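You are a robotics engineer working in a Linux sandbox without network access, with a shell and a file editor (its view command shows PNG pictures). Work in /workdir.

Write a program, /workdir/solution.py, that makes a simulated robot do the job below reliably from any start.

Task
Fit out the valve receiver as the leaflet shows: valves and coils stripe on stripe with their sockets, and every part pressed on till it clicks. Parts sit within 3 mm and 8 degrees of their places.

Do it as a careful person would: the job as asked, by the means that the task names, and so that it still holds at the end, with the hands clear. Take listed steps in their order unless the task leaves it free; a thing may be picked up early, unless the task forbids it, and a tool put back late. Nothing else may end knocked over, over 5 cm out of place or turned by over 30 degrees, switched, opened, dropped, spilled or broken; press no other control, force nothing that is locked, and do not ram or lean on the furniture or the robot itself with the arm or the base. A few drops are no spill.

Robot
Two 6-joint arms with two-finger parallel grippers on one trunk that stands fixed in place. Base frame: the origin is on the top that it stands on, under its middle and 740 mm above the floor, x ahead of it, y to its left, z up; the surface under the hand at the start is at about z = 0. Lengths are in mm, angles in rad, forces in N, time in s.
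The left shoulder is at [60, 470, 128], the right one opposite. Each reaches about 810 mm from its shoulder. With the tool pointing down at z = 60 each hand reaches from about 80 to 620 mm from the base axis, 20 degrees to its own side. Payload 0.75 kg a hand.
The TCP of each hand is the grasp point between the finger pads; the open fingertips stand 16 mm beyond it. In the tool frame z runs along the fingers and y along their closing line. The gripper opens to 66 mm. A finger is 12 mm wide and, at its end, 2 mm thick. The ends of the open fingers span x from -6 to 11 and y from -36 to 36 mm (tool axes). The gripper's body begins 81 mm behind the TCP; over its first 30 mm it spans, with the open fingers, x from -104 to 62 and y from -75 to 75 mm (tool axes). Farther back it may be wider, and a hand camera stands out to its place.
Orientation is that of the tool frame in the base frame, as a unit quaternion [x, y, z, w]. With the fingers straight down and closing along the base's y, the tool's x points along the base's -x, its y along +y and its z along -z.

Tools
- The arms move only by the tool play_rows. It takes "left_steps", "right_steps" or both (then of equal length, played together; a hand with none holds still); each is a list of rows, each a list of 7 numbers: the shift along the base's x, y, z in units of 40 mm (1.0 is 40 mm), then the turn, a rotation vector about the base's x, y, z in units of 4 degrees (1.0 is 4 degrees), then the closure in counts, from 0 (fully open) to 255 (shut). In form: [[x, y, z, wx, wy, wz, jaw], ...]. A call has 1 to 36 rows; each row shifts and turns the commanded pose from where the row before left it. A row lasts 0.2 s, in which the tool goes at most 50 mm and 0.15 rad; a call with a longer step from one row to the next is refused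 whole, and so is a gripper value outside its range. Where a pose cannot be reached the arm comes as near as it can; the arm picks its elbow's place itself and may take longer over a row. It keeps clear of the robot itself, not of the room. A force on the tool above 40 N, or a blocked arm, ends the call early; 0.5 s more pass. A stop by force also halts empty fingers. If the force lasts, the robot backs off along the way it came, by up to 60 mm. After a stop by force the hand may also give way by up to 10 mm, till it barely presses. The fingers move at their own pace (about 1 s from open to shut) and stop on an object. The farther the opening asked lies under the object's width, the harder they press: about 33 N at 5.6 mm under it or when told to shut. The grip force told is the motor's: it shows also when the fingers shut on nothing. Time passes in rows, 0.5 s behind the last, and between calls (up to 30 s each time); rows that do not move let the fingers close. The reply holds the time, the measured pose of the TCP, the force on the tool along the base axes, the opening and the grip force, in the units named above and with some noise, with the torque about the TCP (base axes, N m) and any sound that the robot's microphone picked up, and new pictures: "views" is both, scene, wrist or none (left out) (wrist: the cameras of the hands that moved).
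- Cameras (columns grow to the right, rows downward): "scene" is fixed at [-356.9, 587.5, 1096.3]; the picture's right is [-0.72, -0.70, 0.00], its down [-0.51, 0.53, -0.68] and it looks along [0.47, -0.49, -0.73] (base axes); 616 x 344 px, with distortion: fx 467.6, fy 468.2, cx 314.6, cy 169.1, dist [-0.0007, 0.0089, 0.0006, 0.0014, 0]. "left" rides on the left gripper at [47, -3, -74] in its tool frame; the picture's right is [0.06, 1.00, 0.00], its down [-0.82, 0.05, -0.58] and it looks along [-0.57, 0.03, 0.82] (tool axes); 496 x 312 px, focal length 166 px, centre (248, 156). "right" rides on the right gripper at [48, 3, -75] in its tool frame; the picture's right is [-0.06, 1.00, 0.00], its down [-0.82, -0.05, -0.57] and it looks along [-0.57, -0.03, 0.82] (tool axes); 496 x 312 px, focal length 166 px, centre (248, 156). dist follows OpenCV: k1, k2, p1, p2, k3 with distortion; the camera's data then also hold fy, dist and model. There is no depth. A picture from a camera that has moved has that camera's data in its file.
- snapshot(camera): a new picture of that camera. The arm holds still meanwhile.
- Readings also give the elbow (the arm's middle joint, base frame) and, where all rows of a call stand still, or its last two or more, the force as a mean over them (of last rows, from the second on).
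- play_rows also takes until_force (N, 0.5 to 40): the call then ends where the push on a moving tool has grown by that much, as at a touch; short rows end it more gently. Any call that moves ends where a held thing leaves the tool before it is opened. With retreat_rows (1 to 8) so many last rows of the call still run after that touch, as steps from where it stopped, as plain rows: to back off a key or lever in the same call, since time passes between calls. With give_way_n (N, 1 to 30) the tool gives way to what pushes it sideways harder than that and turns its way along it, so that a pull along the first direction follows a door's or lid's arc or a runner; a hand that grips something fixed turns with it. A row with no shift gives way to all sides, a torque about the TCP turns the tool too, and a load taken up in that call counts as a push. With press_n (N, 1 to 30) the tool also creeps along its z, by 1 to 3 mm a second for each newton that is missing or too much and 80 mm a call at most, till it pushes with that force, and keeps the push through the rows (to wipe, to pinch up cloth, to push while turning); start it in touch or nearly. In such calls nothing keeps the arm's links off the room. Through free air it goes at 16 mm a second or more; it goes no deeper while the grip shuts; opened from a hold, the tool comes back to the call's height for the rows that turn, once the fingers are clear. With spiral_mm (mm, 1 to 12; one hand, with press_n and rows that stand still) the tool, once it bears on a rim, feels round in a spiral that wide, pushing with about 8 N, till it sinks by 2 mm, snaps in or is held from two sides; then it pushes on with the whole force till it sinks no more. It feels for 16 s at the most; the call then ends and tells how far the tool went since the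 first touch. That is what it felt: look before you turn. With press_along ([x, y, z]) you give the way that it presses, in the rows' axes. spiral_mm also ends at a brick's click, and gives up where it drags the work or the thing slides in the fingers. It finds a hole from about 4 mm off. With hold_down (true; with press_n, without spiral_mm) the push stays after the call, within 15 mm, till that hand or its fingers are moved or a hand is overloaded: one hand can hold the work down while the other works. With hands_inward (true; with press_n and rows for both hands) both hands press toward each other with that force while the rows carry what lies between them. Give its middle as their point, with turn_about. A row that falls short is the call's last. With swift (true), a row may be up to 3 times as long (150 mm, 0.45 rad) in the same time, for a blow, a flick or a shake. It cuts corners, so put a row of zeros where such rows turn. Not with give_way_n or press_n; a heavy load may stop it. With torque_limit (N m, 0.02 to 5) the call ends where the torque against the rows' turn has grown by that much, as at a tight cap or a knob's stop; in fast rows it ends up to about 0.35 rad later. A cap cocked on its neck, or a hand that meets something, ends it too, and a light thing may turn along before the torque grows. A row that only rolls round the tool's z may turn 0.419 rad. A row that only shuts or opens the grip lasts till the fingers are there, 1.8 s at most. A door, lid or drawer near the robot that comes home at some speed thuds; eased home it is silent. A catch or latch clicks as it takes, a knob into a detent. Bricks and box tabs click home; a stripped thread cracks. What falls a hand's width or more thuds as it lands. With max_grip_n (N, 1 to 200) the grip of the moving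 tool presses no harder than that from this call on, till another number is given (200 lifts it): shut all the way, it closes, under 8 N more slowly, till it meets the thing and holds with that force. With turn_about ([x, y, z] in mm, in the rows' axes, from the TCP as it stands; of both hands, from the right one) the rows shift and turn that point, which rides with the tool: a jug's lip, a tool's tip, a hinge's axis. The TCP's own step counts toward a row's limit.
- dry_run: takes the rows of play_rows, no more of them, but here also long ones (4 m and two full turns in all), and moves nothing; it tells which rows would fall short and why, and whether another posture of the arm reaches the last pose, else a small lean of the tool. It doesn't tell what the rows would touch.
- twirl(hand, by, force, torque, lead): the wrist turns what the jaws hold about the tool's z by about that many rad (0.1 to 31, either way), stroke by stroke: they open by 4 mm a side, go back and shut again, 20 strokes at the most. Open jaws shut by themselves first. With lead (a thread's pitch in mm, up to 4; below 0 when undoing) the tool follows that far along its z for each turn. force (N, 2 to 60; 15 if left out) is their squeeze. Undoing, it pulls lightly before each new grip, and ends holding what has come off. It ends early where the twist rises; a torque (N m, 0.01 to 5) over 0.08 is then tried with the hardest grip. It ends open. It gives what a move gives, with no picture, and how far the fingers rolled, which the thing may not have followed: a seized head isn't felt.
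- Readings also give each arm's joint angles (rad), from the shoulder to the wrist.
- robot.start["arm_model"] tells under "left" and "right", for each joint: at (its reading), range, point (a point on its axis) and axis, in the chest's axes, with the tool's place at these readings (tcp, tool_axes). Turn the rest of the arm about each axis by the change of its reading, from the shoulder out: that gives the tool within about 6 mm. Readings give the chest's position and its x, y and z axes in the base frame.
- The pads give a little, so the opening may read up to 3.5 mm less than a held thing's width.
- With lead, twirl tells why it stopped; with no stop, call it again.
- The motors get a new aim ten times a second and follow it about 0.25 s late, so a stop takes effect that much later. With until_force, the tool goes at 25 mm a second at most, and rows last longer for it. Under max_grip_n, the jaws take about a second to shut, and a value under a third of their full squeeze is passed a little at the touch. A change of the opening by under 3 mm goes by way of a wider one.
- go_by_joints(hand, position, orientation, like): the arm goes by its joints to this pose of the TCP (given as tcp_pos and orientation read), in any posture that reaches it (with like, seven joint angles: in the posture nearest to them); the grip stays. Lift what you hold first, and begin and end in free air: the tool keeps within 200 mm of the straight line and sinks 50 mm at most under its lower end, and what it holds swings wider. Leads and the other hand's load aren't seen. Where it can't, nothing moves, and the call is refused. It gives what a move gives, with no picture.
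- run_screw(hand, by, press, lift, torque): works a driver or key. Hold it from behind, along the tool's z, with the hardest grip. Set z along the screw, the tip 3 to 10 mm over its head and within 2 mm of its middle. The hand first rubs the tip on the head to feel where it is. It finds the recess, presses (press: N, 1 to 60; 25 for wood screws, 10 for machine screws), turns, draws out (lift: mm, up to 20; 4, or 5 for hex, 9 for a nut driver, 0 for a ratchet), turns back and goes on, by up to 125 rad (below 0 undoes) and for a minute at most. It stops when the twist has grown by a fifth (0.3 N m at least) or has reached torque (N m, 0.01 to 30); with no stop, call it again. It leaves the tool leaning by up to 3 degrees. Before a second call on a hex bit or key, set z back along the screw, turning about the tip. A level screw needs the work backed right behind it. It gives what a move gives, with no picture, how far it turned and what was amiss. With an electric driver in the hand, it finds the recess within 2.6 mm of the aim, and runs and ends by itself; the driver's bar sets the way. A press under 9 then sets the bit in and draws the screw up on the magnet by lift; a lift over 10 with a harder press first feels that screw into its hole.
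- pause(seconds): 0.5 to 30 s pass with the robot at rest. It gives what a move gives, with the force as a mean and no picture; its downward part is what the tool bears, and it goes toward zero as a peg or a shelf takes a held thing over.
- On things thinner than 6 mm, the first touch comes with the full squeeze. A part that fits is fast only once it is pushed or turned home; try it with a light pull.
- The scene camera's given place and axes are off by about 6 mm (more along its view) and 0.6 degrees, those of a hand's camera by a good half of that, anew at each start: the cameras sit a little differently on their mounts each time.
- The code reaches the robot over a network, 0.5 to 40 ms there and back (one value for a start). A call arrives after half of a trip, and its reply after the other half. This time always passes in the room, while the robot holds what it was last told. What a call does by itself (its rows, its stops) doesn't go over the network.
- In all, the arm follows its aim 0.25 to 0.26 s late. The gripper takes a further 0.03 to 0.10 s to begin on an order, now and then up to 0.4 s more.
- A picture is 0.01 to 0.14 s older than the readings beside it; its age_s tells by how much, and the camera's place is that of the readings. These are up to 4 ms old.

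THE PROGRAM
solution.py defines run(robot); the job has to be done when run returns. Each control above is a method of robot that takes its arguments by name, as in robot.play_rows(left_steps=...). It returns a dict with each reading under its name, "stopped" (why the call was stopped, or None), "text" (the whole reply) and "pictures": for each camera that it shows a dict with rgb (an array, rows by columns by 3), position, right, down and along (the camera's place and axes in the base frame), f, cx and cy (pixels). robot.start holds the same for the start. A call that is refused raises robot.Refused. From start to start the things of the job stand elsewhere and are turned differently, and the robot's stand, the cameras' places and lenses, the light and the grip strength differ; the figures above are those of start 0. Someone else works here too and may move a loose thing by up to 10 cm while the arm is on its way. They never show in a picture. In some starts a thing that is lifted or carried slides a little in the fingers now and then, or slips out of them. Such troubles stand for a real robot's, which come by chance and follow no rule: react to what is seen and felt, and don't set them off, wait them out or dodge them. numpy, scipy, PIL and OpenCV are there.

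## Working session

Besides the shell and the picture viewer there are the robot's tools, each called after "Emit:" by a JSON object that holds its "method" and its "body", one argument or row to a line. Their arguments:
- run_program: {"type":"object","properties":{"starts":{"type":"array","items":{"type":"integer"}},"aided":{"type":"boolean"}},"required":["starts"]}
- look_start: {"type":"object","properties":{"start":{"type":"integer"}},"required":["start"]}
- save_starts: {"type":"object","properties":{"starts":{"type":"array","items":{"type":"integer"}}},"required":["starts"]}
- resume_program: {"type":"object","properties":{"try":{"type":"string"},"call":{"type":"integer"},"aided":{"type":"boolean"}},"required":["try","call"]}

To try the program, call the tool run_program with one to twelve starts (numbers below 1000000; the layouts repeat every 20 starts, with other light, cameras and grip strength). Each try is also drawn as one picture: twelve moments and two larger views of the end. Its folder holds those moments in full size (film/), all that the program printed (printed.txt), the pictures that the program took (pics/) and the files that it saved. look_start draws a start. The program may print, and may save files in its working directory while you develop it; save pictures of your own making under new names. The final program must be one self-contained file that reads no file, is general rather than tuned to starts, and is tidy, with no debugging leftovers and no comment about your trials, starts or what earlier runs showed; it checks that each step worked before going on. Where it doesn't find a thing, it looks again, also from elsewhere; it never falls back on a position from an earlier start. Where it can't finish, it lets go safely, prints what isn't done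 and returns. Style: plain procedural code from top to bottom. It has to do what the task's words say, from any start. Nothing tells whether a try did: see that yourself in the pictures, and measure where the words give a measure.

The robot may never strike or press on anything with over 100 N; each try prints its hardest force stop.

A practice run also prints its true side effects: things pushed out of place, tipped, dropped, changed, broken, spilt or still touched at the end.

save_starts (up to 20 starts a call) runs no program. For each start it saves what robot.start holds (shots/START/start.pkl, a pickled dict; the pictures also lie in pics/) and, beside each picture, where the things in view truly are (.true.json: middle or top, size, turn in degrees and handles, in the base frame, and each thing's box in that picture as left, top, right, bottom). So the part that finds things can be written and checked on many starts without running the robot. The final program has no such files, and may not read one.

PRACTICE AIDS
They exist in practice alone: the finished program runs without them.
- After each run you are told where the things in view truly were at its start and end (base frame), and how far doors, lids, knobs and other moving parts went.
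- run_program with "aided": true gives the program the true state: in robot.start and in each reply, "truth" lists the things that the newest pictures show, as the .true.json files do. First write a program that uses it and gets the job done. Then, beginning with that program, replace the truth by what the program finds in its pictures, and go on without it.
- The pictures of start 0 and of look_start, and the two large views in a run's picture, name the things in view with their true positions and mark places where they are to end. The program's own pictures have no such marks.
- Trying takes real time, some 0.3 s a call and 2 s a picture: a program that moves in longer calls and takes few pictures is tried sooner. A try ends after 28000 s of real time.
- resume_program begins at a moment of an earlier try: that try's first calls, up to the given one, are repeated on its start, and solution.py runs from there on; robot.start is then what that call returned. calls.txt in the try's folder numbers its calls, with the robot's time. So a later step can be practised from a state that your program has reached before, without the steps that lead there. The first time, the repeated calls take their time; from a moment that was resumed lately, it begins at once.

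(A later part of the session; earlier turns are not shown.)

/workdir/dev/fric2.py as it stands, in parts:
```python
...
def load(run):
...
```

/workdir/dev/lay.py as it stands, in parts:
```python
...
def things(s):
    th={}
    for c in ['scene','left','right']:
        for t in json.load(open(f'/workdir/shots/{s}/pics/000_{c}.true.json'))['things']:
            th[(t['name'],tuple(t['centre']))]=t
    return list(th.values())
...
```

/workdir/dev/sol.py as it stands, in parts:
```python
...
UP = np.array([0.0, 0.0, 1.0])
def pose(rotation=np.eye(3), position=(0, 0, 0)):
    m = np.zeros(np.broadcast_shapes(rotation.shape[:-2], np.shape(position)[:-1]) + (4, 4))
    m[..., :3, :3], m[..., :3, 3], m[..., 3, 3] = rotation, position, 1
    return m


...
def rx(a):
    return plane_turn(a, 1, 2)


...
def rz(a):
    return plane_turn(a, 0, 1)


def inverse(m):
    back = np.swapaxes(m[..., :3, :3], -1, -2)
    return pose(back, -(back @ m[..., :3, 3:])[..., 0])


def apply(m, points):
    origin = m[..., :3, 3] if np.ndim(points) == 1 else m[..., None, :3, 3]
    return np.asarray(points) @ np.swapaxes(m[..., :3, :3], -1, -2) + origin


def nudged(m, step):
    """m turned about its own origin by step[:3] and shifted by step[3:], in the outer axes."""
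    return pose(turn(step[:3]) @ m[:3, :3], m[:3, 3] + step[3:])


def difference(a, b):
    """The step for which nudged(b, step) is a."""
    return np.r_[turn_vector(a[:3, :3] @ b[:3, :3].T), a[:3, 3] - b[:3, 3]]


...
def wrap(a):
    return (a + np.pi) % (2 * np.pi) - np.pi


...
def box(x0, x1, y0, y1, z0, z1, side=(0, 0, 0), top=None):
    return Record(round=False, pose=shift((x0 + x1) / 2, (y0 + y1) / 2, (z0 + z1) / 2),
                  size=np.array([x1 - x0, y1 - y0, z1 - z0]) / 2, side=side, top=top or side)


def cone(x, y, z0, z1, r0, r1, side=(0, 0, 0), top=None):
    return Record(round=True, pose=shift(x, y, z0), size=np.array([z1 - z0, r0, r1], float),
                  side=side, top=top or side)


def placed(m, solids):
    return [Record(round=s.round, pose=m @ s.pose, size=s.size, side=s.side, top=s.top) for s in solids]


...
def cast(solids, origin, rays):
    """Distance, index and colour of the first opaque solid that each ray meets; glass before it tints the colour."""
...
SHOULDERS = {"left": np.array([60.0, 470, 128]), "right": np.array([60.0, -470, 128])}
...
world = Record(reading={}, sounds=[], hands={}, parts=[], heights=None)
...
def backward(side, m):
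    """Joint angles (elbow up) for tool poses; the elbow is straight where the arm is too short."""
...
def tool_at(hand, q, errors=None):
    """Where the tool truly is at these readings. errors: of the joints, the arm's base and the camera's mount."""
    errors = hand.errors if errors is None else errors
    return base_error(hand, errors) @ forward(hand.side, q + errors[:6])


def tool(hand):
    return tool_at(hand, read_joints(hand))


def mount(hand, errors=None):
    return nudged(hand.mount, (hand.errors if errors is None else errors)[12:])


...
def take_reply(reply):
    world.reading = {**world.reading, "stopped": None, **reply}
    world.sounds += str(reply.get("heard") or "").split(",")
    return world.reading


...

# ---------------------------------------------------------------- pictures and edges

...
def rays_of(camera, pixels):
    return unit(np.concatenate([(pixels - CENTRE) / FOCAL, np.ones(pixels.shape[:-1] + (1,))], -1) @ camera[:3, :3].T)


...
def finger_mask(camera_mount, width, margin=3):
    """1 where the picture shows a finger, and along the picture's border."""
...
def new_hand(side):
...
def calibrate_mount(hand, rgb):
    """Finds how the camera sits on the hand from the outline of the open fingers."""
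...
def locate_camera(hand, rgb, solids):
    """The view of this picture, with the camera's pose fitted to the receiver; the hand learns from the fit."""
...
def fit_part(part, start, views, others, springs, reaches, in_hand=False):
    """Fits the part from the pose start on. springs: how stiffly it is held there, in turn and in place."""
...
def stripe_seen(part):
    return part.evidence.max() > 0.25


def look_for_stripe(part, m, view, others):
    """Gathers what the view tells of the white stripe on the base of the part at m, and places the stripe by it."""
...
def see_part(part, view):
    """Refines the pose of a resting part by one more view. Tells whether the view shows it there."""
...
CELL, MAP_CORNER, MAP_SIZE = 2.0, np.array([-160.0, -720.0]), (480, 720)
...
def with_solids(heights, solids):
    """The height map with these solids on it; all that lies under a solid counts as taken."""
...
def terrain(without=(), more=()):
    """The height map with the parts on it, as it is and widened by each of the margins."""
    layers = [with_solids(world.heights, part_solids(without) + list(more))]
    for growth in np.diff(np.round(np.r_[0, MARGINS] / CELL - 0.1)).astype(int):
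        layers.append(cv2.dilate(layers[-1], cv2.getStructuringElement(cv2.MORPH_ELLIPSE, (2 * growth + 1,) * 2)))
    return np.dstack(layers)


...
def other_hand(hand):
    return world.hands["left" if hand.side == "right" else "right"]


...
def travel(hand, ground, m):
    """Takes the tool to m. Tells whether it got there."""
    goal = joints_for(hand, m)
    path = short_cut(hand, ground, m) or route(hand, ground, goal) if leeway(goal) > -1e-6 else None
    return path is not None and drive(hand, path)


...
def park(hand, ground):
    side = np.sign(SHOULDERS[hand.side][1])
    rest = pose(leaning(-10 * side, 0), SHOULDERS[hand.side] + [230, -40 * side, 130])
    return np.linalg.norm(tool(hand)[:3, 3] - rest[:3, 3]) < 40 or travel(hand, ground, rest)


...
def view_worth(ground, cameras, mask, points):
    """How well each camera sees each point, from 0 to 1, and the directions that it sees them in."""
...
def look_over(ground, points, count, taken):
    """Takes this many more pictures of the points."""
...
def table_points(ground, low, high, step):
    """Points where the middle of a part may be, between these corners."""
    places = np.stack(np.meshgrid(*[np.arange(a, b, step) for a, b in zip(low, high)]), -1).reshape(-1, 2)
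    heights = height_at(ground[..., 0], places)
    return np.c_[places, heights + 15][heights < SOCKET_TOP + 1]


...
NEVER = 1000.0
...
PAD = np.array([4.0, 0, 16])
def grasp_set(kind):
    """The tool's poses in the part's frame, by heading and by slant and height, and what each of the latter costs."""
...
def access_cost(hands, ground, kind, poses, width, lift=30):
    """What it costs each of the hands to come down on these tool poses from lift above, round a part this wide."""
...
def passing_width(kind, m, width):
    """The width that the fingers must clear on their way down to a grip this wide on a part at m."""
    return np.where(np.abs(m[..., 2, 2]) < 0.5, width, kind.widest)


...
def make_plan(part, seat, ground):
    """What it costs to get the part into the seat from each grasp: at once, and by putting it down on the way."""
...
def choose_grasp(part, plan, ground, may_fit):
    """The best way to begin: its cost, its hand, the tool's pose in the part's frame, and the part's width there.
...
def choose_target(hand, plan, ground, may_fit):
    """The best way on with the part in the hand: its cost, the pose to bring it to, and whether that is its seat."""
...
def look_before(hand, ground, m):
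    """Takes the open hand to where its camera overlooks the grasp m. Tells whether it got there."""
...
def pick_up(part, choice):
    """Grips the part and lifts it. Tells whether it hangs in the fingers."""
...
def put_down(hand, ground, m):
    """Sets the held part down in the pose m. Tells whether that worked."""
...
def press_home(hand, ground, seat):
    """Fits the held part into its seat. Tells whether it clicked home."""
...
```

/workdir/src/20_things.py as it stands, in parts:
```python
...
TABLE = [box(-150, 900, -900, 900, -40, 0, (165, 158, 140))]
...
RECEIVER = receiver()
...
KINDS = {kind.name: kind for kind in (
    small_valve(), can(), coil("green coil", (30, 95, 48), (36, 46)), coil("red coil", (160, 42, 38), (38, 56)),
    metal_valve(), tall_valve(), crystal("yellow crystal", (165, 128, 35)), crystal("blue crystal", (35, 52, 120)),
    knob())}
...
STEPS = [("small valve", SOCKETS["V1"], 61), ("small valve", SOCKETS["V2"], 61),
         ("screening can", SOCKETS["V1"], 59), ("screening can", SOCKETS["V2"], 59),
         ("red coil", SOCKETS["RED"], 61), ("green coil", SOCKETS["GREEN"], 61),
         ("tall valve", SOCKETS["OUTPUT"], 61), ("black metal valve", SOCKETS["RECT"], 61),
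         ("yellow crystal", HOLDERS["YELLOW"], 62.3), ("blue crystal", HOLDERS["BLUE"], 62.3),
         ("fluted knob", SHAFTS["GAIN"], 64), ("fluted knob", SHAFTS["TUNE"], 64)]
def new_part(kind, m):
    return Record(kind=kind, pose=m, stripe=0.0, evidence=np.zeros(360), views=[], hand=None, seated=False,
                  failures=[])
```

View /workdir/v/a.png

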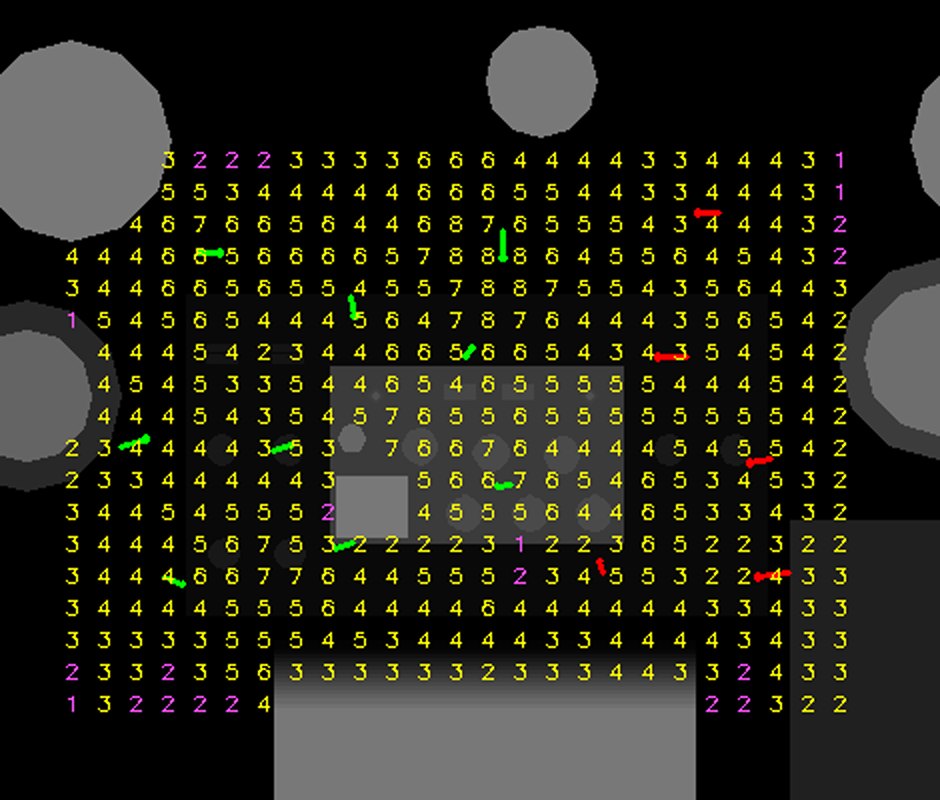

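```bash
cd /workdir; cat > src/90_run.py <<'E'
# ---------------------------------------------------------------- the job

STUCK = 70.0


def seat_of(step):
    _, place, height = STEPS[step]
    return pose(rz(-np.pi / 2), (*place, height))


def steps_for(part):
    return [step for step, (name, _, _) in enumerate(STEPS) if name == part.kind.name]


def loose_parts():
    return [part for part in world.parts if not part.seated and not part.lost]


def carry_on(hand, plan, ground, may_fit):
    """Brings the held part to its seat or, failing that, to a resting place."""
    for attempt in range(4):
        part = hand.held
        if part is None:
            return
        may_fit = may_fit and (stripe_seen(part) or not part.kind.stripe)
        target = choose_target(hand, plan, ground, may_fit)
        note("target", target.cost, target.fits, target.pose[:3, 3], target.pose[:3, 2])
        if target.cost >= NEVER:
            break
        if target.fits:
            may_fit = press_home(hand, terrain(), plan.seat)
        elif not put_down(hand, terrain(), target.pose):
            plan.resting[np.linalg.norm(plan.rests[:, :3, 3] - target.pose[:3, 3], axis=1) < 1] += 20
    if hand.held:
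        raise RuntimeError("no place for the " + hand.held.kind.name)


def move_part(part, plan, ground, may_fit):
    """Picks the part up once, and fits it or puts it down where it is better placed."""
    choice = choose_grasp(part, plan, terrain([part]), may_fit)
    hand, before, stripe = choice.hand, part.pose, part.stripe
    note("choice", part.kind.name, choice.cost, hand.side, part.pose @ choice.approach, apply(choice.grasp, PAD)[2])
    park(other_hand(hand), terrain())
    if look_before(hand, terrain(), part.pose @ choice.approach):
        part.lost = not see_part(part, look(hand))
        change = difference(part.pose, before)
        note("seen", part.share, change[3:], np.degrees(change[:3]), "stripe", part.evidence.max(), np.degrees(part.stripe))
        if part.lost or np.linalg.norm(change[3:]) > 8 or may_fit and abs(wrap(part.stripe - stripe)) > 0.25:
            return
        if pick_up(part, choice):
            part.failures = []
            carry_on(hand, plan, ground, may_fit)
            return
    part.failures.append((hand.side, choice.grasp))


def clear_ahead(step):
    """Moves those parts out that will be hard to get at once the parts before them are fitted."""
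    for _ in range(5):
        find_lost()
        urgent = []
        for part in loose_parts():
            last = steps_for(part)[-1]
            fitted = [s for k in range(step, last) for s in placed(seat_of(k), KINDS[STEPS[k][0]].hull)]
            later = terrain([other for other in loose_parts() if steps_for(other)[-1] <= last], fitted)
            grasps = grasp_set(part.kind)
            if not fitted or access_cost(list(world.hands.values()), later, part.kind, part.pose @ grasps.poses,
                                         passing_width(part.kind, part.pose, grasps.width)).min() < 4:
                continue
            ground = terrain([part], fitted)
            plan = make_plan(part, seat_of(last), ground)
            cost = choose_grasp(part, plan, terrain([part]), False).cost
            if cost < min(choose_grasp(part, plan, later, True).cost - 3, STUCK):
                urgent.append((cost, part, plan, ground))
        if not urgent:
            return
        note("early")
        move_part(*min(urgent, key=lambda option: option[0])[1:], False)


def make_room(part, plan, cost):
    """Moves a neighbour away if that makes the part much easier to take. Tells whether there was one."""
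    place = part.pose[:3, 3]
    near = [other for other in loose_parts() if other is not part and np.linalg.norm(other.pose[:3, 3] - place) < 190]
    near.sort(key=lambda other: np.linalg.norm(other.pose[:3, 3] - place))
    for group in [[other] for other in near] + [near]:
        if choose_grasp(part, plan, terrain([part] + group), True).cost < min(cost - 14, STUCK):
            for other in group:
                ground = terrain([other], [cone(place[0], place[1], 0, 100, 90, 90)])
                other_plan = make_plan(other, seat_of(steps_for(other)[-1]), ground)
                if choose_grasp(other, other_plan, terrain([other]), False).cost < STUCK:
                    note("make room")
                    move_part(other, other_plan, ground, False)
                    return True
    return False


def fit_step(step):
    """Fits one part of the leaflet. Tells whether that worked."""
    for _ in range(14):
        find_lost()
        options = []
        for part in loose_parts():
            if step in steps_for(part):
                ground = terrain([part])
                plan = make_plan(part, seat_of(step), ground)
                options.append((choose_grasp(part, plan, ground, True).cost, part, plan, ground))
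        if not options:
            return False
        cost, part, plan, ground = min(options, key=lambda option: option[0])
        if cost > 30 and make_room(part, plan, cost):
            continue
        if cost >= NEVER:
            return False
        move_part(part, plan, ground, True)
        if part.seated:
            return True
    return False


def run(given_robot):
    global robot
    robot = given_robot
    take_reply(robot.start)
    get_to_know_the_place()
    for step in range(len(STEPS)):
        clear_ahead(step)
        note("STEP", step, STEPS[step][0])
        if not fit_step(step):
            print("Not done:", STEPS[step][0])
    for hand in world.hands.values():
        park(hand, terrain())
E
sed -i 's/hand=None, seated=False,$/hand=None, seated=False,/; s/^                  failures=\[\])/                  lost=False, share=0.0, failures=[])/' src/20_things.py
cat > dev/dbg.py <<'E'
import pickle,time,os,sys,traceback
np.set_printoptions(precision=1,suppress=True,linewidth=200)
cv2.setNumThreads(1)
OUT=open('notes.txt','w');TRUTH=[]
def desc(M): return '(%d,%d,%d h%d l%d r%d)'%(*M[:3,3],np.degrees(np.arctan2(-M[0,1],M[1,1])),np.degrees(np.arctan2(-M[2,0],-M[2,2])),np.degrees(np.arcsin(M[2,1])))
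def fmt(w):
    if isinstance(w,np.ndarray): return desc(w) if w.shape==(4,4) else '['+' '.join(('%.2f' if abs(np.linalg.norm(w)-1)<1e-6 else '%.1f')%x for x in w)+']'
    if isinstance(w,(float,np.floating)): return '%.2f'%w
    if isinstance(w,list): return '['+' '.join(fmt(x) for x in w if x!='')+']'
    return str(w)
def note(*w): print('%d %.0f'%(robot.n,world.reading['time']),*map(fmt,w),file=OUT,flush=True)
class Log:
    def __init__(s,r): s.r=r;s.start=r.start;s.Refused=r.Refused;s.n=0
    def __getattr__(s,n):
        def f(**k):
            r=getattr(s.r,n)(**k);s.n+=1
            if r.get('stopped') or r.get('heard'): note('!!',n,r.get('stopped'),r.get('heard'))
            return r
        return f
_look=look;NV=[0]
def look(hand):
    v=_look(hand);v.truth=world.reading.get('truth') or [];v.n=robot.n;k=hand.held
    d=dict(n=robot.n,rgb=cv2.imencode('.png',v.rgb)[1],camera=v.camera,q=v.quality,side=hand.side,mount=v.mount,width=v.width,joints=v.joints,errors=hand.errors,truth=v.truth,tool=tool(hand),by=sys._getframe(1).f_code.co_name,
           held=k and (k.kind.name,hand.grip,k.stripe),parts=[(p.kind.name,p.pose,p.stripe,p.seated,bool(p.hand)) for p in world.parts])
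    with open('views%d.pkl'%(NV[0]//100),'ab') as f: pickle.dump(d,f)
    NV[0]+=1
    if k:
        c=apply(tool(hand)@hand.grip,UP*k.kind.length/2);T=[t for t in v.truth if t['name']==k.kind.name]
        if T: t=min(T,key=lambda t:np.linalg.norm(c-t['centre']));note('   true held',np.array(t['centre'])-c,t['yaw'],t['tilt'])
    return v
_run=run
def run(r):
    t0=time.time()
    try: _run(Log(r))
    except Exception: traceback.print_exc(file=OUT);print(traceback.format_exc()[-400:])
    note('END');print('real %.0f cpu %.0f calls %d views %d seated %d'%(time.time()-t0,time.process_time(),robot.n,NV[0],sum(p.seated for p in world.parts)))
E
cat > dev/aided.py <<'E'
exec(open('/workdir/dev/dbg.py').read())
ROOM=[cone(278,398,0,60,100,100),cone(278,398,0,110,75,75),cone(315,-515,0,40,95,95),cone(315,-515,0,100,65,65),cone(0,0,0,900,55,55),box(440,720,250,520,0,32),cone(60,470,0,130,100,100),cone(60,-470,0,130,100,100)]
def leaf(T):
    c=[t['centre'] for t in T if 'leaflet' in t['name']];x,y=c[0][:2] if c else (659,-64)
    return [box(x-96.5,x+96,y-210,y+210,0,4)]+[box(x-86+k*.51,x+96,y-210,y+210,0,k+8) for k in range(0,262,8)]
def tpart(t,views):
    k=KINDS[t['name']];best=None
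    for dy in ((0,90,180,270) if t['tilt']>45 else (0,)):
        a=rz(np.radians(t['yaw']+dy))@rx(np.radians(t['tilt']));p=new_part(k,pose(a,np.array(t['centre'])-a[:,2]*k.length/2))
        V=sorted(views,key=lambda v:-view_worth(GROUND[0],v.camera[None],v.mask,np.array([t['centre']],float)+[0,0,10])[0][0,0])[:4]
        p.pose,sh=fit_part(p,p.pose,V,RECEIVER+TABLE,(300,300,60,.5,.5,.5),(4,3,2,1.5));p.views=V[:3];sc=sh.mean()+.04*(dy==0)
        if best is None or sc>best[0]: best=(sc,p,dy,sh)
    _,p,dy,sh=best
    if k.stripe:
        for v in views: look_for_stripe(p,p.pose,v,RECEIVER+TABLE)
    note('found',t['name'],t['centre'],t['yaw'],t['tilt'],'dy',dy,sh,apply(p.pose,UP*k.length/2)-t['centre'],'stripe',p.evidence.max(),np.degrees(p.stripe))
    return p
GROUND=[None]
def gather(views):
    T=[]
    for v in views:
        for t in v.truth: T=[u for u in T if u['name']!=t['name'] or np.linalg.norm(np.subtract(u['centre'],t['centre']))>15]+[t]
    return T
def get_to_know_the_place():
    for side in SHOULDERS:
        h=world.hands[side]=new_hand(side);rgb=robot.start['pictures'][side]['rgb'];calibrate_mount(h,rgb);locate_camera(h,rgb,[])
    world.heights=with_solids(np.zeros(MAP_SIZE,np.float32),RECEIVER+ROOM+leaf([]))
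    g=GROUND[0]=terrain();g[...,1:]=np.maximum(g[...,1:],112)
    views=look_over(g,table_points(g,(80,-470),(640,320),32.),14,[])
    note('survey',[v.quality for v in views])
    for v in views:
        v.camera=tool_at(v.hand,v.joints)@mount(v.hand)
    T=gather(views);world.heights=with_solids(np.zeros(MAP_SIZE,np.float32),RECEIVER+ROOM+leaf(T))
    world.parts=[tpart(t,views) for t in T if t['name'] in KINDS]
def find_lost():
    for p in [p for p in world.parts if p.lost]:
        note('LOST',p.kind.name,p.pose[:3,3]);g=terrain([p]);c=p.pose[:2,3];g[...,1:]=np.maximum(g[...,1:],112)
        views=look_over(g,table_points(g,c-130,c+130,20.),4,[])
        T=[t for t in gather(views) if t['name']==p.kind.name and all(np.linalg.norm(apply(o.pose,UP*o.kind.length/2)-t['centre'])>12 for o in world.parts if o is not p and o.kind is p.kind)]
        world.parts=[o for o in world.parts if o is not p]+[tpart(t,views) for t in T[:1]]
E
cat > dev/build.py <<'E'
import glob,sys
s=''.join(open(f).read() for f in sorted(glob.glob('/workdir/src/*.py')))
open('/workdir/dev/sol.py','w').write(s)
if len(sys.argv)>1: s='import os\nos.environ["OPENBLAS_NUM_THREADS"]="1"\n'+s+'\n\n'+open(sys.argv[1]).read()
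open('/workdir/solution.py','w').write(s.rstrip()+'\n')
E
cat > dev/fake.py <<'E'
# kinematic stand-in for the robot, to catch coding errors: renders with cast()
import sys,pickle,types,os,numpy as np,cv2,json
sys.path.insert(0,'/workdir/dev');import lay
s=int(sys.argv[1]);os.makedirs('/tmp/fake',exist_ok=True);os.chdir('/tmp/fake');os.system('rm -f views*.pkl')
S=types.ModuleType('S');exec(compile(open('/workdir/solution.py').read(),'solution.py','exec'),S.__dict__)
from scipy.spatial.transform import Rotation as Ro
st=pickle.load(open(f'/workdir/shots/{s}/start.pkl','rb'))
class Fake:
    Refused=Exception
    def __init__(f):
        f.t=0;f.M={h:S.pose(Ro.from_quat(st[h+'_orientation']).as_matrix(),st[h+'_tcp_pos']) for h in S.SHOULDERS};f.w={h:66. for h in f.M};f.held={h:None for h in f.M}
        f.mount={h:S.inverse(f.M[h])@S.pose(Ro.from_matrix(np.c_[p['right'],p['down'],p['along']]).as_matrix(),p['position']) for h in f.M for p in [st['pictures'][h]]}
        f.P=[]
        for t in lay.things(s):
            if t['name'] in S.KINDS:
                k=S.KINDS[t['name']];a=S.rz(np.radians(t['yaw']+90*(t['name']=='tall valve')))@S.rx(np.radians(t['tilt']));f.P.append([k,S.pose(a,np.array(t['centre'])-a[:,2]*k.length/2)])
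        f.start=f.read();f.start['pictures']={h:dict(st['pictures'][h],rgb=f.render(h)) for h in f.M};f.start['pictures']['scene']=st['pictures']['scene']
    def render(f,h):
        c=f.M[h]@f.mount[h];px=np.stack(np.meshgrid(np.arange(496.),np.arange(312.)),-1).reshape(-1,2)
        so=S.RECEIVER+S.TABLE+[x for k,m in f.P for x in S.placed(m,k.solids+([S.box(-1.7,1.7,-k.stripe-.4,-k.stripe+1,14.5,28.5,S.WHITE)] if k.stripe else []))]
        im=S.cast(so,c[:3,3],S.rays_of(c,px))[2].reshape(312,496,3);im[S.finger_mask(f.mount[h],f.w[h],0)>0]=30
        return cv2.GaussianBlur(im,(0,0),.7).astype(np.uint8)
    def read(f):
        r=dict(time=f.t,stopped=None,text='')
        for h,M in f.M.items():
            q=S.backward(h,M)*([-1,1,1,-1,1,-1] if h=='left' else 1)
            r.update({h+'_tcp_pos':M[:3,3].copy(),h+'_orientation':Ro.from_matrix(M[:3,:3]).as_quat(),h+'_gripper_width':f.w[h],h+'_ft_force':[0.,0.,0.],h+'_joint angles':[q[0],q[1],0,*q[2:]]})
        r['truth']=[dict(name=k.name,centre=list(S.apply(m,S.UP*k.length/2).round()),yaw=round(np.degrees(np.arctan2(m[0,2],-m[1,2]) if m[2,2]<.7 else np.arctan2(m[1,0],m[0,0]))),tilt=round(np.degrees(np.arccos(min(m[2,2],1))))) for k,m in f.P]
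        return r
    def snapshot(f,camera): return dict(pictures={camera:dict(rgb=f.render(camera))},truth=f.read()['truth'],stopped=None)
    def play_rows(f,left_steps=None,right_steps=None,turn_about=None,**k):
        heard=None
        for h,rows in(('left',left_steps),('right',right_steps)):
            if rows is None: continue
            assert 1<=len(rows)<=36
            for r in np.array(rows):
                assert np.linalg.norm(r[:3])<=1.25 and np.linalg.norm(r[3:6])*4<=8.6,r
                f.t+=.2;f.M[h]=S.nudged(f.M[h],np.r_[np.radians(r[3:6]*4),r[:3]*40]);w=66*(1-r[6]/255)
                if f.held[h] and w>f.w[h]: f.held[h]=None
                if not f.held[h] and w<1:
                    for p in f.P:
                        c=S.apply(S.inverse(p[1])@f.M[h],S.PAD)
                        if np.hypot(*c[:2])<14 and 0<c[2]<p[0].length: f.held[h]=(p,S.inverse(f.M[h])@p[1]);f.w[h]=min(p[0].holds,key=lambda x:abs(x[0]-c[2]))[1]-1
                if f.held[h]:
                    p=f.held[h][0];p[1]=f.M[h]@f.held[h][1]
                    for n,xy,z in S.STEPS:
                        if n==p[0].name and np.hypot(*(p[1][:2,3]-xy))<4 and p[1][2,3]<z:
                            f.M[h][2,3]+=z-p[1][2,3];p[1][2,3]=z;heard='snap'
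                else: f.w[h]=w
        f.t+=.5;r=f.read()
        if heard: r['heard']=heard
        return r
S.run(Fake())
E
python3 dev/build.py dev/aided.py; timeout 550 python3 dev/fake.py 2; head -c 7000 /tmp/fake/notes.txt
```

```text
Not done: yellow crystal
real 53 cpu 72 calls 374 views 107 seated 11
31 54 survey [0.66 0.59 0.61 0.64 0.57 0.56 0.69 0.68 0.60 0.70 0.68 0.70 0.70 0.73]
31 54 found small valve [305.00 188.00 24.00] 71 91 dy 0 [0.5 0.4 0.5 0.6] [0.0 -0.1 -0.1] stripe 0.05 3.00
31 54 found small valve [227.00 119.00 24.00] 104 92 dy 0 [0.5 0.5 0.5 0.6] [0.2 -0.0 0.0] stripe 0.22 323.00
31 54 found tall valve [512.00 -55.00 30.00] -173 84 dy 0 [0.4 0.4 0.4 0.4] [-0.0 -0.0 -0.0] stripe 0.34 -116.77
31 54 found black metal valve [176.00 -136.00 42.00] -115 0 dy 0 [0.6 0.5 0.7 0.5] [-0.0 -0.1 0.2] stripe 0.39 1.08
31 54 found red coil [236.00 -180.00 24.00] -88 91 dy 0 [0.6 0.6 0.6 0.5] [-0.0 -0.0 -0.1] stripe 0.02 1.00
31 54 found green coil [420.00 -402.00 16.00] 15 89 dy 0 [0.6 0.6 0.6 0.5] [0.0 -0.0 -0.2] stripe 0.20 66.00
31 54 found blue crystal [247.00 -80.00 14.00] -46 90 dy 0 [0.6 0.5 0.5 0.3] [-0.1 -0.0 -0.2] stripe 0.00 0.00
31 54 found screening can [472.00 191.00 56.00] -90 0 dy 0 [0.5 0.4 0.4 0.5] [0.1 -0.0 0.0] stripe 0.00 0.00
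31 54 found fluted knob [230.00 54.00 20.00] 1 0 dy 0 [0.6 0.5 0.6 0.6] [-0.0 -0.0 0.0] stripe 0.00 0.00
31 54 found screening can [406.00 127.00 56.00] 66 0 dy 0 [0.5 0.5 0.4 0.5] [-0.0 -0.0 0.1] stripe 0.00 0.00
31 54 found fluted knob [197.00 221.00 15.00] 13 20 dy 0 [0.5 0.7 0.5 0.6] [-0.0 -0.0 0.0] stripe 0.00 0.00
31 54 early
31 54 choice tall valve 24.94 left (506,-7,39 h97 l-31 r0) 91.86
33 58 seen 0.32 [-0.0 0.0 0.0] [0.0 0.0 -0.0] stripe 0.37 -115.50
35 59 pick open 36.50 share 0.32 pose [518.8 -110.2 24.1] [-0.12 0.99 0.11]
36 60 swoop [-0.0 -0.0 -9.0] [-0.0 0.0 -0.0]
37 62 sink [-0.0 -0.0 -0.0]
38 63 shut 28.50 expected 29.50
40 64    true held [-0.1 -0.0 0.3] -173 84
40 64 grip 0.34 28.50 [77.8 0.1 71.5] [-0.79 -0.00 -0.61] stripe 0.12
40 64 target 14.74 False [130.0 -190.0 0.0] [0.00 0.00 1.00]
43 72    true held [-0.2 0.5 -0.0] -15 0
43 72 carried 0.70 0.33 [77.8 0.1 71.6] [-0.79 -0.00 -0.62] stripe 0.04
44 73 swoop [-0.0 0.0 -9.0] [-0.0 0.0 -0.0]
45 75 sink [-0.0 0.0 -0.0]
45 75 down [0.0 -0.0 -1.5] [0.0 -0.0 0.0]
47 77 STEP 0 small valve
47 77 choice small valve 16.00 left (242,122,30 h14 l-9 r0) 50.76
49 81 seen 0.47 [-0.2 0.2 -0.2] [0.0 -0.2 -0.1] stripe 0.22 327.00
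51 82 pick open 60.00 share 0.46 pose [187.2 109.1 25.3] [0.97 0.24 -0.03]
52 84 swoop [-0.0 0.0 -9.0] [-0.0 0.0 -0.0]
53 85 sink [-0.0 0.0 -0.0]
54 86 shut 27 expected 28
56 87    true held [0.3 -0.0 -0.0] 104 91
56 87 grip 0.43 27 [54.8 0.1 18.0] [-0.99 -0.00 -0.14] stripe 0.11
56 87 target 12.86 False [260.0 130.0 9.0] [0.00 0.00 1.00]
58 92    true held [0.1 -0.0 -0.4] 91 1
58 92 carried 0.68 0.39 [54.8 -0.1 18.0] [-0.99 0.00 -0.14] stripe 0.10
59 94 swoop [0.0 0.0 -9.0] [0.0 -0.0 -0.0]
60 95 sink [0.0 0.0 -0.0]
60 95 down [-0.0 -0.0 -1.5] [0.0 0.0 0.0]
62 97 choice small valve 1.44 left (261,129,45 h165 l22 r0) 20.22
65 107 seen 0.53 [-0.1 0.1 -1.3] [0.1 0.2 -0.0] stripe 1.30 -0.53
67 108 pick open 48.00 share 0.53 pose [259.8 130.1 7.5] [0.00 -0.00 1.00]
68 110 swoop [0.0 0.0 -9.0] [-0.0 0.0 0.0]
69 112 sink [0.0 0.0 -0.0]
70 112 shut 29 expected 30
72 113    true held [-0.0 -0.5 0.4] 90 2
72 113 grip 0.46 29 [13.3 -0.0 36.0] [-0.37 0.00 -0.93] stripe 3.64
72 113 target 1.30 True [432.6 53.4 61.0] [0.00 0.00 1.00]
74 120    true held [0.1 0.0 -0.4] -91 0
74 120 carried 0.69 0.46 [13.3 0.0 36.0] [-0.37 0.00 -0.93] stripe 3.87
76 122    true held [0.4 -0.4 0.0] -91 0
76 122 hover 0.69 0.47 [13.3 -0.0 36.0] [-0.37 0.00 -0.93] 3.94
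77 124 swoop [-0.0 -0.0 -9.0] [-0.0 0.0 0.0]
78 125 sink [0.0 0.0 -0.0]
79 126 wiggle [-1.5 1.7 1.0] [-0.0 0.0 -0.0] [0.00 0.00 0.00] -0.00 []
80 126 !! play_rows None snap
80 128 wiggle [-3.0 3.4 -3.6] [-0.0 0.0 -0.0] [0.00 0.00 0.00] 1.39 [snap]
82 129    true held [0.1 -0.4 0.2] -91 0
82 129 pressed [snap] 0.45 [-2.6 3.1 -2.1] [-0.00 -0.00 1.00]
84 131 STEP 1 small valve
84 131 choice small valve 17.15 left (332,178,29 h-19 l-9 r0) 63.76
86 134 seen 0.48 [0.1 0.1 0.4] [0.1 0.4 0.0] stripe 0.05 3.00
88 134 pick open 60.00 share 0.47 pose [266.3 201.5 25.2] [0.94 -0.33 -0.03]
89 136 swoop [-0.0 0.0 -9.0] [-0.0 0.0 0.0]
90 137 sink [-0.0 0.0 -0.0]
91 138 shut 27 expected 28
93 139    true held [-0.4 -0.1 0.3] 71 89
93 139 grip 0.52 27 [67.5 -0.1 21.7] [-0.99 0.00 -0.14] stripe 0.01
93 139 target 13.49 False [180.0 130.0 0.0] [0.00 0.00 1.00]
95 145    true held [0.1 0.1 -0.2] -59 1
95 145 carried 0.00 0.44 [67.5 -0.1 21.7] [-0.99 0.00 -0.14] stripe 0.07
96 147 swoop [-0.0 0.0 -9.0] [0.0 -0.0 0.0]
97 148 sink [-0.0 0.0 -0.0]
97 148 down [0.0 -0.0 -1.5] [-0.0 0.0 -0.0]
99 150 choice small valve 1.59 right (178,129,36 h30 l22 r0) 20.22
102 161 seen 0.47 [-0.4 -0.3 -1.3] [-0.2 0.1 -0.0] stripe 1.17 -0.33
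104 162 pick open 62.00 share 0.53 pose [179.6 129.8 -1.3] [0.00 0.00 1.00]
105 164 swoop [0.0 -0.0 -9.0] [-0.0 -0.0 0.0]
106 165 sink [0.0 -0.0 0.0]
107 166 shut 29 expected 30
109 167    true held [0.0 0.0 0.0] -60 2
109 167 grip 0.48 29 [12.5 0.1 34.4] [-0.37 -0.00 -0.93] stripe 4.01
109 167 target 1.51 True [432.6 -76.2 61.0] [0.00 0.00 1.00]
111 170    true held [-0.1 -0.2 -0.0] -91 2
111 170 carried 0.68 0.48 [12.5 0.1 34.4] [-0.37 -0.00 -0.93] stripe 4.05
113 172    true held [0.4 0.2 0.0] -91 0
113 172 hover 0.68 0.46 [12.5 0.1 34.4] [-0.37 -0.00 -0.93] 4.06
114 174 swoop [-0.0 0.0 -9.0] [0.0 -0.0 0.0]
115 175 sink [0.0 -0.0 0.0]
116 176 wiggle [-1.6 -1.6 1.0] [-0.0 -0.0 0.0] [0.00 0.00 0.00] 0.00 []
117 176 !! play_rows None snap
117 178 wiggle [-3.1 -3.3 -3.6] [-0.0 -0.0 0.0] [0.00 0.00 0.00] 1.42 [snap]
119 179    true held [0.1 0.1 0.2] -91 0
119 179 pressed [snap] 0.45 [-2.7 -2.9 -2.2] [-0.00 0.00 1.00]
121 181 STEP 2 screening can
121 181 choice screening can 1.56 left (470,193,75 h-59 l32 r0) 50.03
124 187 seen 0.52 [-0.2 0.2 0.0] [0.2 0.1 0.0] stripe 0.00 0.00
126 188 pick open 66.00 share 0.51 pose [472.0 191.0 9.5] [-0.00 0.00 1.00]
127 190 swoop [-0.0 -0.0 -9.0] [-0.0 -0.0 0.0]
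128 191 sink [-0.0 -0.0 -0.0]
129 192 shut 41 expected 42
131 193    true held [0.3 0.2 -0.3] -90 2
131 193 grip 0.49 41 [32.6 0.0 57.1] [-0.53 -0.00 -0.85] stripe 0.00
131 193 target 1.47 True [432.6 53.4 59.0] [0.00 0.00 1.00]
133 195    true held [0.5 -0.4 -0.3] -75 1
133 195 carried 0.69 0.48 [32.6 0.0 57.1] [-0.53 -0.00 -0.85] stripe 0.00
135 197    true held [0.4 -0.4 -0.4] -75 0
135 197 hover 0.69 0.49 [32.7 0.0 57.1] [-0.53 -0.00 -0.85] 0.00
136 199 swoop [0.0 -0.0 -9.0] [0.0 -0.0 -0.0]
137 201 slide [0.0 0.5 59.8] [0.00 0.00 0.00]
138 202 slide [-0.4 0.8 23.2] [0.00 0.00 0.00]
139 203 sink [-0.1 -0.2 -0.0]
140 205 wiggle [-1.9 2.5 2.0] [0.6 0.4 -0.0] [0.00 0.00 0.00] -0.00 []
141 205 !! play_rows None snap
141 206 wiggle [-3.4 4.2 -3.7] [0.6 0.4 -0.0] [0.00 0.00 0.00] 0.38 [snap]
143 207    true held [0.3 -0.0 -0.3] -75 1
143 207 pressed [snap] 0.43 [-3.0 4.0 -3.3] [-0.00 -0.00 1.00]
145 209 STEP 3 screening can
145 209 choice screening can 4.89 left (408,129,73 h-129 l41 r0) 49.77
147 213 seen 0.38 [0.7 0.9 0.6] [1.6 -1.2 -0.0] stripe 0.00 0.00
149 215 pick open 66.00 share 0.48 pose [406.1 127.0 9.5] [-0.00 -
```

Emit:
{"method": "run_program", "body": {
  "starts": [2,19,0,9],
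  "aided": true
}}

```text
start 2: the program ran to its end; ended at 1231 s after 734 calls; force stops 4, the hardest at 40 N; side effects: none; picture: runs/014_start2/film.png
truly, at the start (base frame, mm): small valve middle [305.0, 188.0, 24.0], turned 71.0 degrees; small valve middle [227.0, 119.0, 24.0], turned 104.0 degrees; tall valve middle [512.0, -55.0, 30.0], turned 97.0 degrees; black metal valve middle [176.0, -136.0, 42.0], turned -115.0 degrees; red coil middle [236.0, -180.0, 24.0], turned -88.0 degrees; green coil middle [420.0, -402.0, 16.0], turned 15.0 degrees; blue crystal middle [247.0, -80.0, 14.0], turned -46.0 degrees; screening can middle [472.0, 191.0, 56.0], turned -90.0 degrees; fluted knob middle [230.0, 54.0, 20.0], turned 1.0 degrees; screening can middle [406.0, 127.0, 56.0], turned 66.0 degrees; fluted knob middle [197.0, 221.0, 15.0], turned 13.0 degrees; receiver chassis middle [374.0, -64.0, 65.0], turned -90.0 degrees; blue work board middle [374.0, -64.0, 13.0], turned -90.0 degrees; receiver leaflet middle [656.0, -56.0, 133.0], turned -89.0 degrees; orange t-shirt middle [278.0, 398.0, 51.0], its own corners (two of the hem, then the upper outer ends) [[279.0, 484.0, 1.0], [250.0, 446.0, 2.0], [187.0, 320.0, 1.0], [207.0, 464.0, 1.0]], the middle of its top edge [241.0, 344.0, 77.0], 11% lying open; folded blue t-shirt middle [582.0, 387.0, 29.0], turned -89.0 degrees
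truly, at the end (base frame, mm): small valve middle [388.0, 71.0, 74.0], turned -60.0 degrees; tall valve middle [372.0, -49.0, 117.0], turned -90.0 degrees; black metal valve middle [366.0, -119.0, 104.0], turned -89.0 degrees; red coil middle [432.0, -11.0, 102.0], turned -90.0 degrees; green coil middle [682.0, -640.0, 16.0], turned -172.0 degrees; blue crystal middle [182.0, -262.0, 5.0], turned -136.0 degrees; yellow crystal middle [312.0, -79.0, 81.0], turned -90.0 degrees; screening can middle [432.0, 53.0, 106.0], turned -37.0 degrees; fluted knob middle [316.0, -163.0, 76.0], turned -64.0 degrees; screening can middle [432.0, -75.0, 106.0], turned -36.0 degrees; fluted knob middle [332.0, 36.0, 72.0], turned 51.0 degrees; orange t-shirt middle [278.0, 398.0, 51.0], its own corners (two of the hem, then the upper outer ends) [[279.0, 484.0, 1.0], [250.0, 446.0, 2.0], [187.0, 320.0, 1.0], [207.0, 464.0, 1.0]], the middle of its top edge [241.0, 344.0, 77.0], 11% lying open; green t-shirt middle [331.0, -517.0, 40.0], its own corners (two of the hem, then the upper outer ends) [[293.0, -397.0, 2.0], [194.0, -550.0, 11.0], [266.0, -575.0, 11.0], [342.0, -465.0, 1.0]], the middle of its top edge [277.0, -622.0, 7.0], 12% lying open; grey caddy middle [319.0, 688.0, 21.0], turned -90.0 degrees; folded blue t-shirt middle [582.0, 387.0, 29.0], turned -89.0 degrees; folded blue t-shirt middle [588.0, 394.0, 10.0], turned -91.0 degrees
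Not done: green coil
Not done: blue crystal
real 2086 cpu 85 calls 734 views 189 seated 10

start 19: the program ran to its end; ended at 1003 s after 620 calls; force stops 3, the hardest at 46 N; side effects: none; picture: runs/014_start19/film.png
truly, at the start (base frame, mm): small valve middle [321.0, 279.0, 15.0], turned 1.0 degrees; small valve middle [202.0, 104.0, 41.0], turned -37.0 degrees; tall valve middle [506.0, -126.0, 30.0], turned 93.0 degrees; black metal valve middle [543.0, -372.0, 42.0], turned -159.0 degrees; red coil middle [179.0, -83.0, 40.0], turned -95.0 degrees; green coil middle [469.0, -281.0, 25.0], turned -89.0 degrees; blue crystal middle [210.0, -349.0, 13.0], turned -127.0 degrees; yellow crystal middle [221.0, -170.0, 14.0], turned -46.0 degrees; screening can middle [588.0, 202.0, 20.0], turned -88.0 degrees; fluted knob middle [145.0, 84.0, 11.0], turned 155.0 degrees; screening can middle [249.0, 46.0, 56.0], turned -179.0 degrees; fluted knob middle [515.0, -2.0, 20.0], turned 48.0 degrees; receiver chassis middle [374.0, -64.0, 65.0], turned -90.0 degrees; blue work board middle [374.0, -64.0, 13.0], turned -90.0 degrees; green t-shirt middle [328.0, -518.0, 42.0], its own corners (two of the hem, then the upper outer ends) [[292.0, -397.0, 2.0], [195.0, -551.0, 11.0], [265.0, -576.0, 11.0], [342.0, -465.0, 1.0]], the middle of its top edge [277.0, -623.0, 8.0], 12% lying open; receiver leaflet middle [655.0, -67.0, 133.0], turned -92.0 degrees
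truly, at the end (base frame, mm): small valve middle [432.0, -75.0, 103.0], turned -90.0 degrees; tall valve middle [507.0, -120.0, 31.0], turned -84.0 degrees; black metal valve middle [366.0, -119.0, 104.0], turned -90.0 degrees; red coil middle [432.0, -11.0, 101.0], turned -90.0 degrees; green coil middle [374.0, 21.0, 101.0], turned -88.0 degrees; blue crystal middle [312.0, -24.0, 82.0], turned 91.0 degrees; yellow crystal middle [231.0, -78.0, 14.0], turned 90.0 degrees; screening can middle [514.0, -41.0, 29.0], turned 63.0 degrees; fluted knob middle [316.0, -164.0, 76.0], turned 44.0 degrees; screening can middle [432.0, 53.0, 106.0], turned -179.0 degrees; fluted knob middle [316.0, 48.0, 76.0], turned 133.0 degrees; orange t-shirt middle [278.0, 398.0, 51.0], its own corners (two of the hem, then the upper outer ends) [[279.0, 484.0, 1.0], [250.0, 446.0, 2.0], [187.0, 319.0, 1.0], [208.0, 464.0, 1.0]], the middle of its top edge [242.0, 344.0, 76.0], 11% lying open; green t-shirt middle [329.0, -518.0, 42.0], its own corners (two of the hem, then the upper outer ends) [[292.0, -397.0, 2.0], [195.0, -551.0, 11.0], [265.0, -576.0, 11.0], [342.0, -465.0, 1.0]], the middle of its top edge [277.0, -623.0, 8.0], 12% lying open; grey caddy middle [319.0, 688.0, 21.0], turned -90.0 degrees; folded blue t-shirt middle [583.0, 387.0, 29.0], turned -89.0 degrees; folded blue t-shirt middle [588.0, 393.0, 10.0], turned -91.0 degrees
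Not done: tall valve
real 1512 cpu 68 calls 620 views 157 seated 11

start 0: the program ran to its end; ended at 2504 s after 1348 calls; force stops 0; side effects: rx knob1 is still touched; picture: runs/014_start0/film.png
truly, at the start (base frame, mm): small valve middle [541.0, 170.0, 21.0], turned -74.0 degrees; small valve middle [228.0, -11.0, 24.0], turned -87.0 degrees; tall valve middle [420.0, -370.0, 24.0], turned 71.0 degrees; black metal valve middle [176.0, -260.0, 42.0], turned 109.0 degrees; red coil middle [419.0, -252.0, 25.0], turned -32.0 degrees; green coil middle [514.0, -135.0, 24.0], turned 57.0 degrees; blue crystal middle [250.0, -278.0, 14.0], turned -48.0 degrees; yellow crystal middle [559.0, -398.0, 5.0], turned -17.0 degrees; screening can middle [292.0, 202.0, 56.0], turned 109.0 degrees; fluted knob middle [235.0, 78.0, 20.0], turned 1.0 degrees; screening can middle [162.0, 135.0, 20.0], turned 98.0 degrees; fluted knob middle [504.0, 44.0, 20.0], turned -80.0 degrees; receiver chassis middle [374.0, -64.0, 65.0], turned -90.0 degrees; blue work board middle [374.0, -64.0, 13.0], turned -90.0 degrees; green t-shirt middle [328.0, -518.0, 42.0], its own corners (two of the hem, then the upper outer ends) [[292.0, -397.0, 2.0], [195.0, -551.0, 11.0], [265.0, -576.0, 11.0], [342.0, -465.0, 1.0]], the middle of its top edge [277.0, -623.0, 8.0], 12% lying open; receiver leaflet middle [668.0, -28.0, 133.0], turned -90.0 degrees
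truly, at the end (base frame, mm): small valve middle [544.0, 170.0, 20.0], turned -67.0 degrees; small valve middle [228.0, -11.0, 24.0], turned -87.0 degrees; tall valve middle [420.0, -374.0, 22.0], turned 75.0 degrees; black metal valve middle [366.0, -120.0, 103.0], turned -92.0 degrees; red coil middle [432.0, -12.0, 101.0], turned -88.0 degrees; green coil middle [374.0, 20.0, 101.0], turned -89.0 degrees; yellow crystal middle [236.0, -79.0, 14.0], turned -94.0 degrees; screening can middle [432.0, 52.0, 106.0], turned -104.0 degrees; screening can middle [434.0, -73.0, 122.0], turned 128.0 degrees; fluted knob middle [309.0, -150.0, 274.0], turned -24.0 degrees; receiver chassis middle [374.0, -64.0, 65.0], turned -90.0 degrees; blue work board middle [374.0, -64.0, 13.0], turned -90.0 degrees; receiver leaflet middle [668.0, -28.0, 133.0], turned -90.0 degrees; green t-shirt middle [328.0, -518.0, 42.0], its own corners (two of the hem, then the upper outer ends) [[292.0, -397.0, 2.0], [195.0, -551.0, 11.0], [265.0, -576.0, 11.0], [342.0, -465.0, 1.0]], the middle of its top edge [277.0, -623.0, 8.0], 12% lying open
Not done: small valve
Not done: small valve
Not done: tall valve
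Not done: blue crystal
de + "_steps": rows}, **options))
                      ~~~~~~~~~~~~~~~^^^^^^^^^^^^^^^^^^^^^^^^^^^^^^^^^^^^^^^^^^^
  File "<string>", line 16, in f
    return self._answer()
           ~~~~~~~~~~~~^^
Refused: row 1 steps farther than a row can; nothing moved

real 3593 cpu 190 calls 1347 views 404 seated 7

start 9: the program ran to its end; ended at 484 s after 267 calls; force stops 0; side effects: rx small1 is still touched; picture: runs/014_start9/film.png
truly, at the start (base frame, mm): small valve middle [221.0, 74.0, 24.0], turned 25.0 degrees; small valve middle [523.0, -78.0, 24.0], turned 40.0 degrees; tall valve middle [500.0, -347.0, 30.0], turned -119.0 degrees; black metal valve middle [187.0, -257.0, 42.0], turned -52.0 degrees; red coil middle [308.0, -331.0, 25.0], turned -174.0 degrees; green coil middle [402.0, -262.0, 25.0], turned -27.0 degrees; blue crystal middle [203.0, 30.0, 10.0], turned -14.0 degrees; yellow crystal middle [174.0, -93.0, 5.0], turned -22.0 degrees; screening can middle [612.0, 182.0, 47.0], turned 8.0 degrees; fluted knob middle [110.0, 133.0, 11.0], turned 99.0 degrees; screening can middle [508.0, 7.0, 56.0], turned -62.0 degrees; fluted knob middle [247.0, -37.0, 20.0], turned -14.0 degrees; receiver chassis middle [374.0, -64.0, 65.0], turned -90.0 degrees; blue work board middle [374.0, -64.0, 13.0], turned -90.0 degrees; receiver leaflet middle [661.0, -69.0, 133.0], turned -90.0 degrees; orange t-shirt middle [278.0, 398.0, 51.0], its own corners (two of the hem, then the upper outer ends) [[279.0, 484.0, 1.0], [250.0, 446.0, 2.0], [187.0, 320.0, 1.0], [207.0, 464.0, 1.0]], the middle of its top edge [241.0, 344.0, 77.0], 11% lying open
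truly, at the end (base frame, mm): small valve middle [430.0, 53.0, 102.0], turned -90.0 degrees; small valve middle [107.0, -160.0, 63.0], turned 70.0 degrees; tall valve middle [500.0, -347.0, 30.0], turned -119.0 degrees; black metal valve middle [187.0, -257.0, 42.0], turned -52.0 degrees; red coil middle [308.0, -331.0, 25.0], turned -174.0 degrees; green coil middle [402.0, -262.0, 25.0], turned -27.0 degrees; blue crystal middle [196.0, 29.0, 5.0], turned -9.0 degrees; yellow crystal middle [181.0, -88.0, 5.0], turned -28.0 degrees; screening can middle [612.0, 182.0, 47.0], turned 8.0 degrees; fluted knob middle [110.0, 133.0, 11.0], turned 99.0 degrees; screening can middle [508.0, 7.0, 56.0], turned -62.0 degrees; fluted knob middle [247.0, -37.0, 20.0], turned -14.0 degrees; orange t-shirt middle [278.0, 398.0, 51.0], its own corners (two of the hem, then the upper outer ends) [[279.0, 484.0, 1.0], [250.0, 446.0, 2.0], [187.0, 320.0, 1.0], [207.0, 464.0, 1.0]], the middle of its top edge [241.0, 344.0, 77.0], 11% lying open; receiver chassis middle [373.0, -63.0, 65.0], turned -90.0 degrees; blue work board middle [374.0, -64.0, 13.0], turned -90.0 degrees; grey caddy middle [319.0, 688.0, 21.0], turned -90.0 degrees
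olution.py", line 1544, in fit_step
    move_part(part, plan, ground, True)
    ~~~~~~~~~^^^^^^^^^^^^^^^^^^^^^^^^^^
  File "solution.py", line 1481, in move_part
    carry_on(hand, plan, ground, may_fit)
    ~~~~~~~~^^^^^^^^^^^^^^^^^^^^^^^^^^^^^
  File "solution.py", line 1464, in carry_on
    raise RuntimeError("no place for the " + hand.held.kind.name)
RuntimeError: no place for the small valve

real 678 cpu 68 calls 267 views 80 seated 1
```

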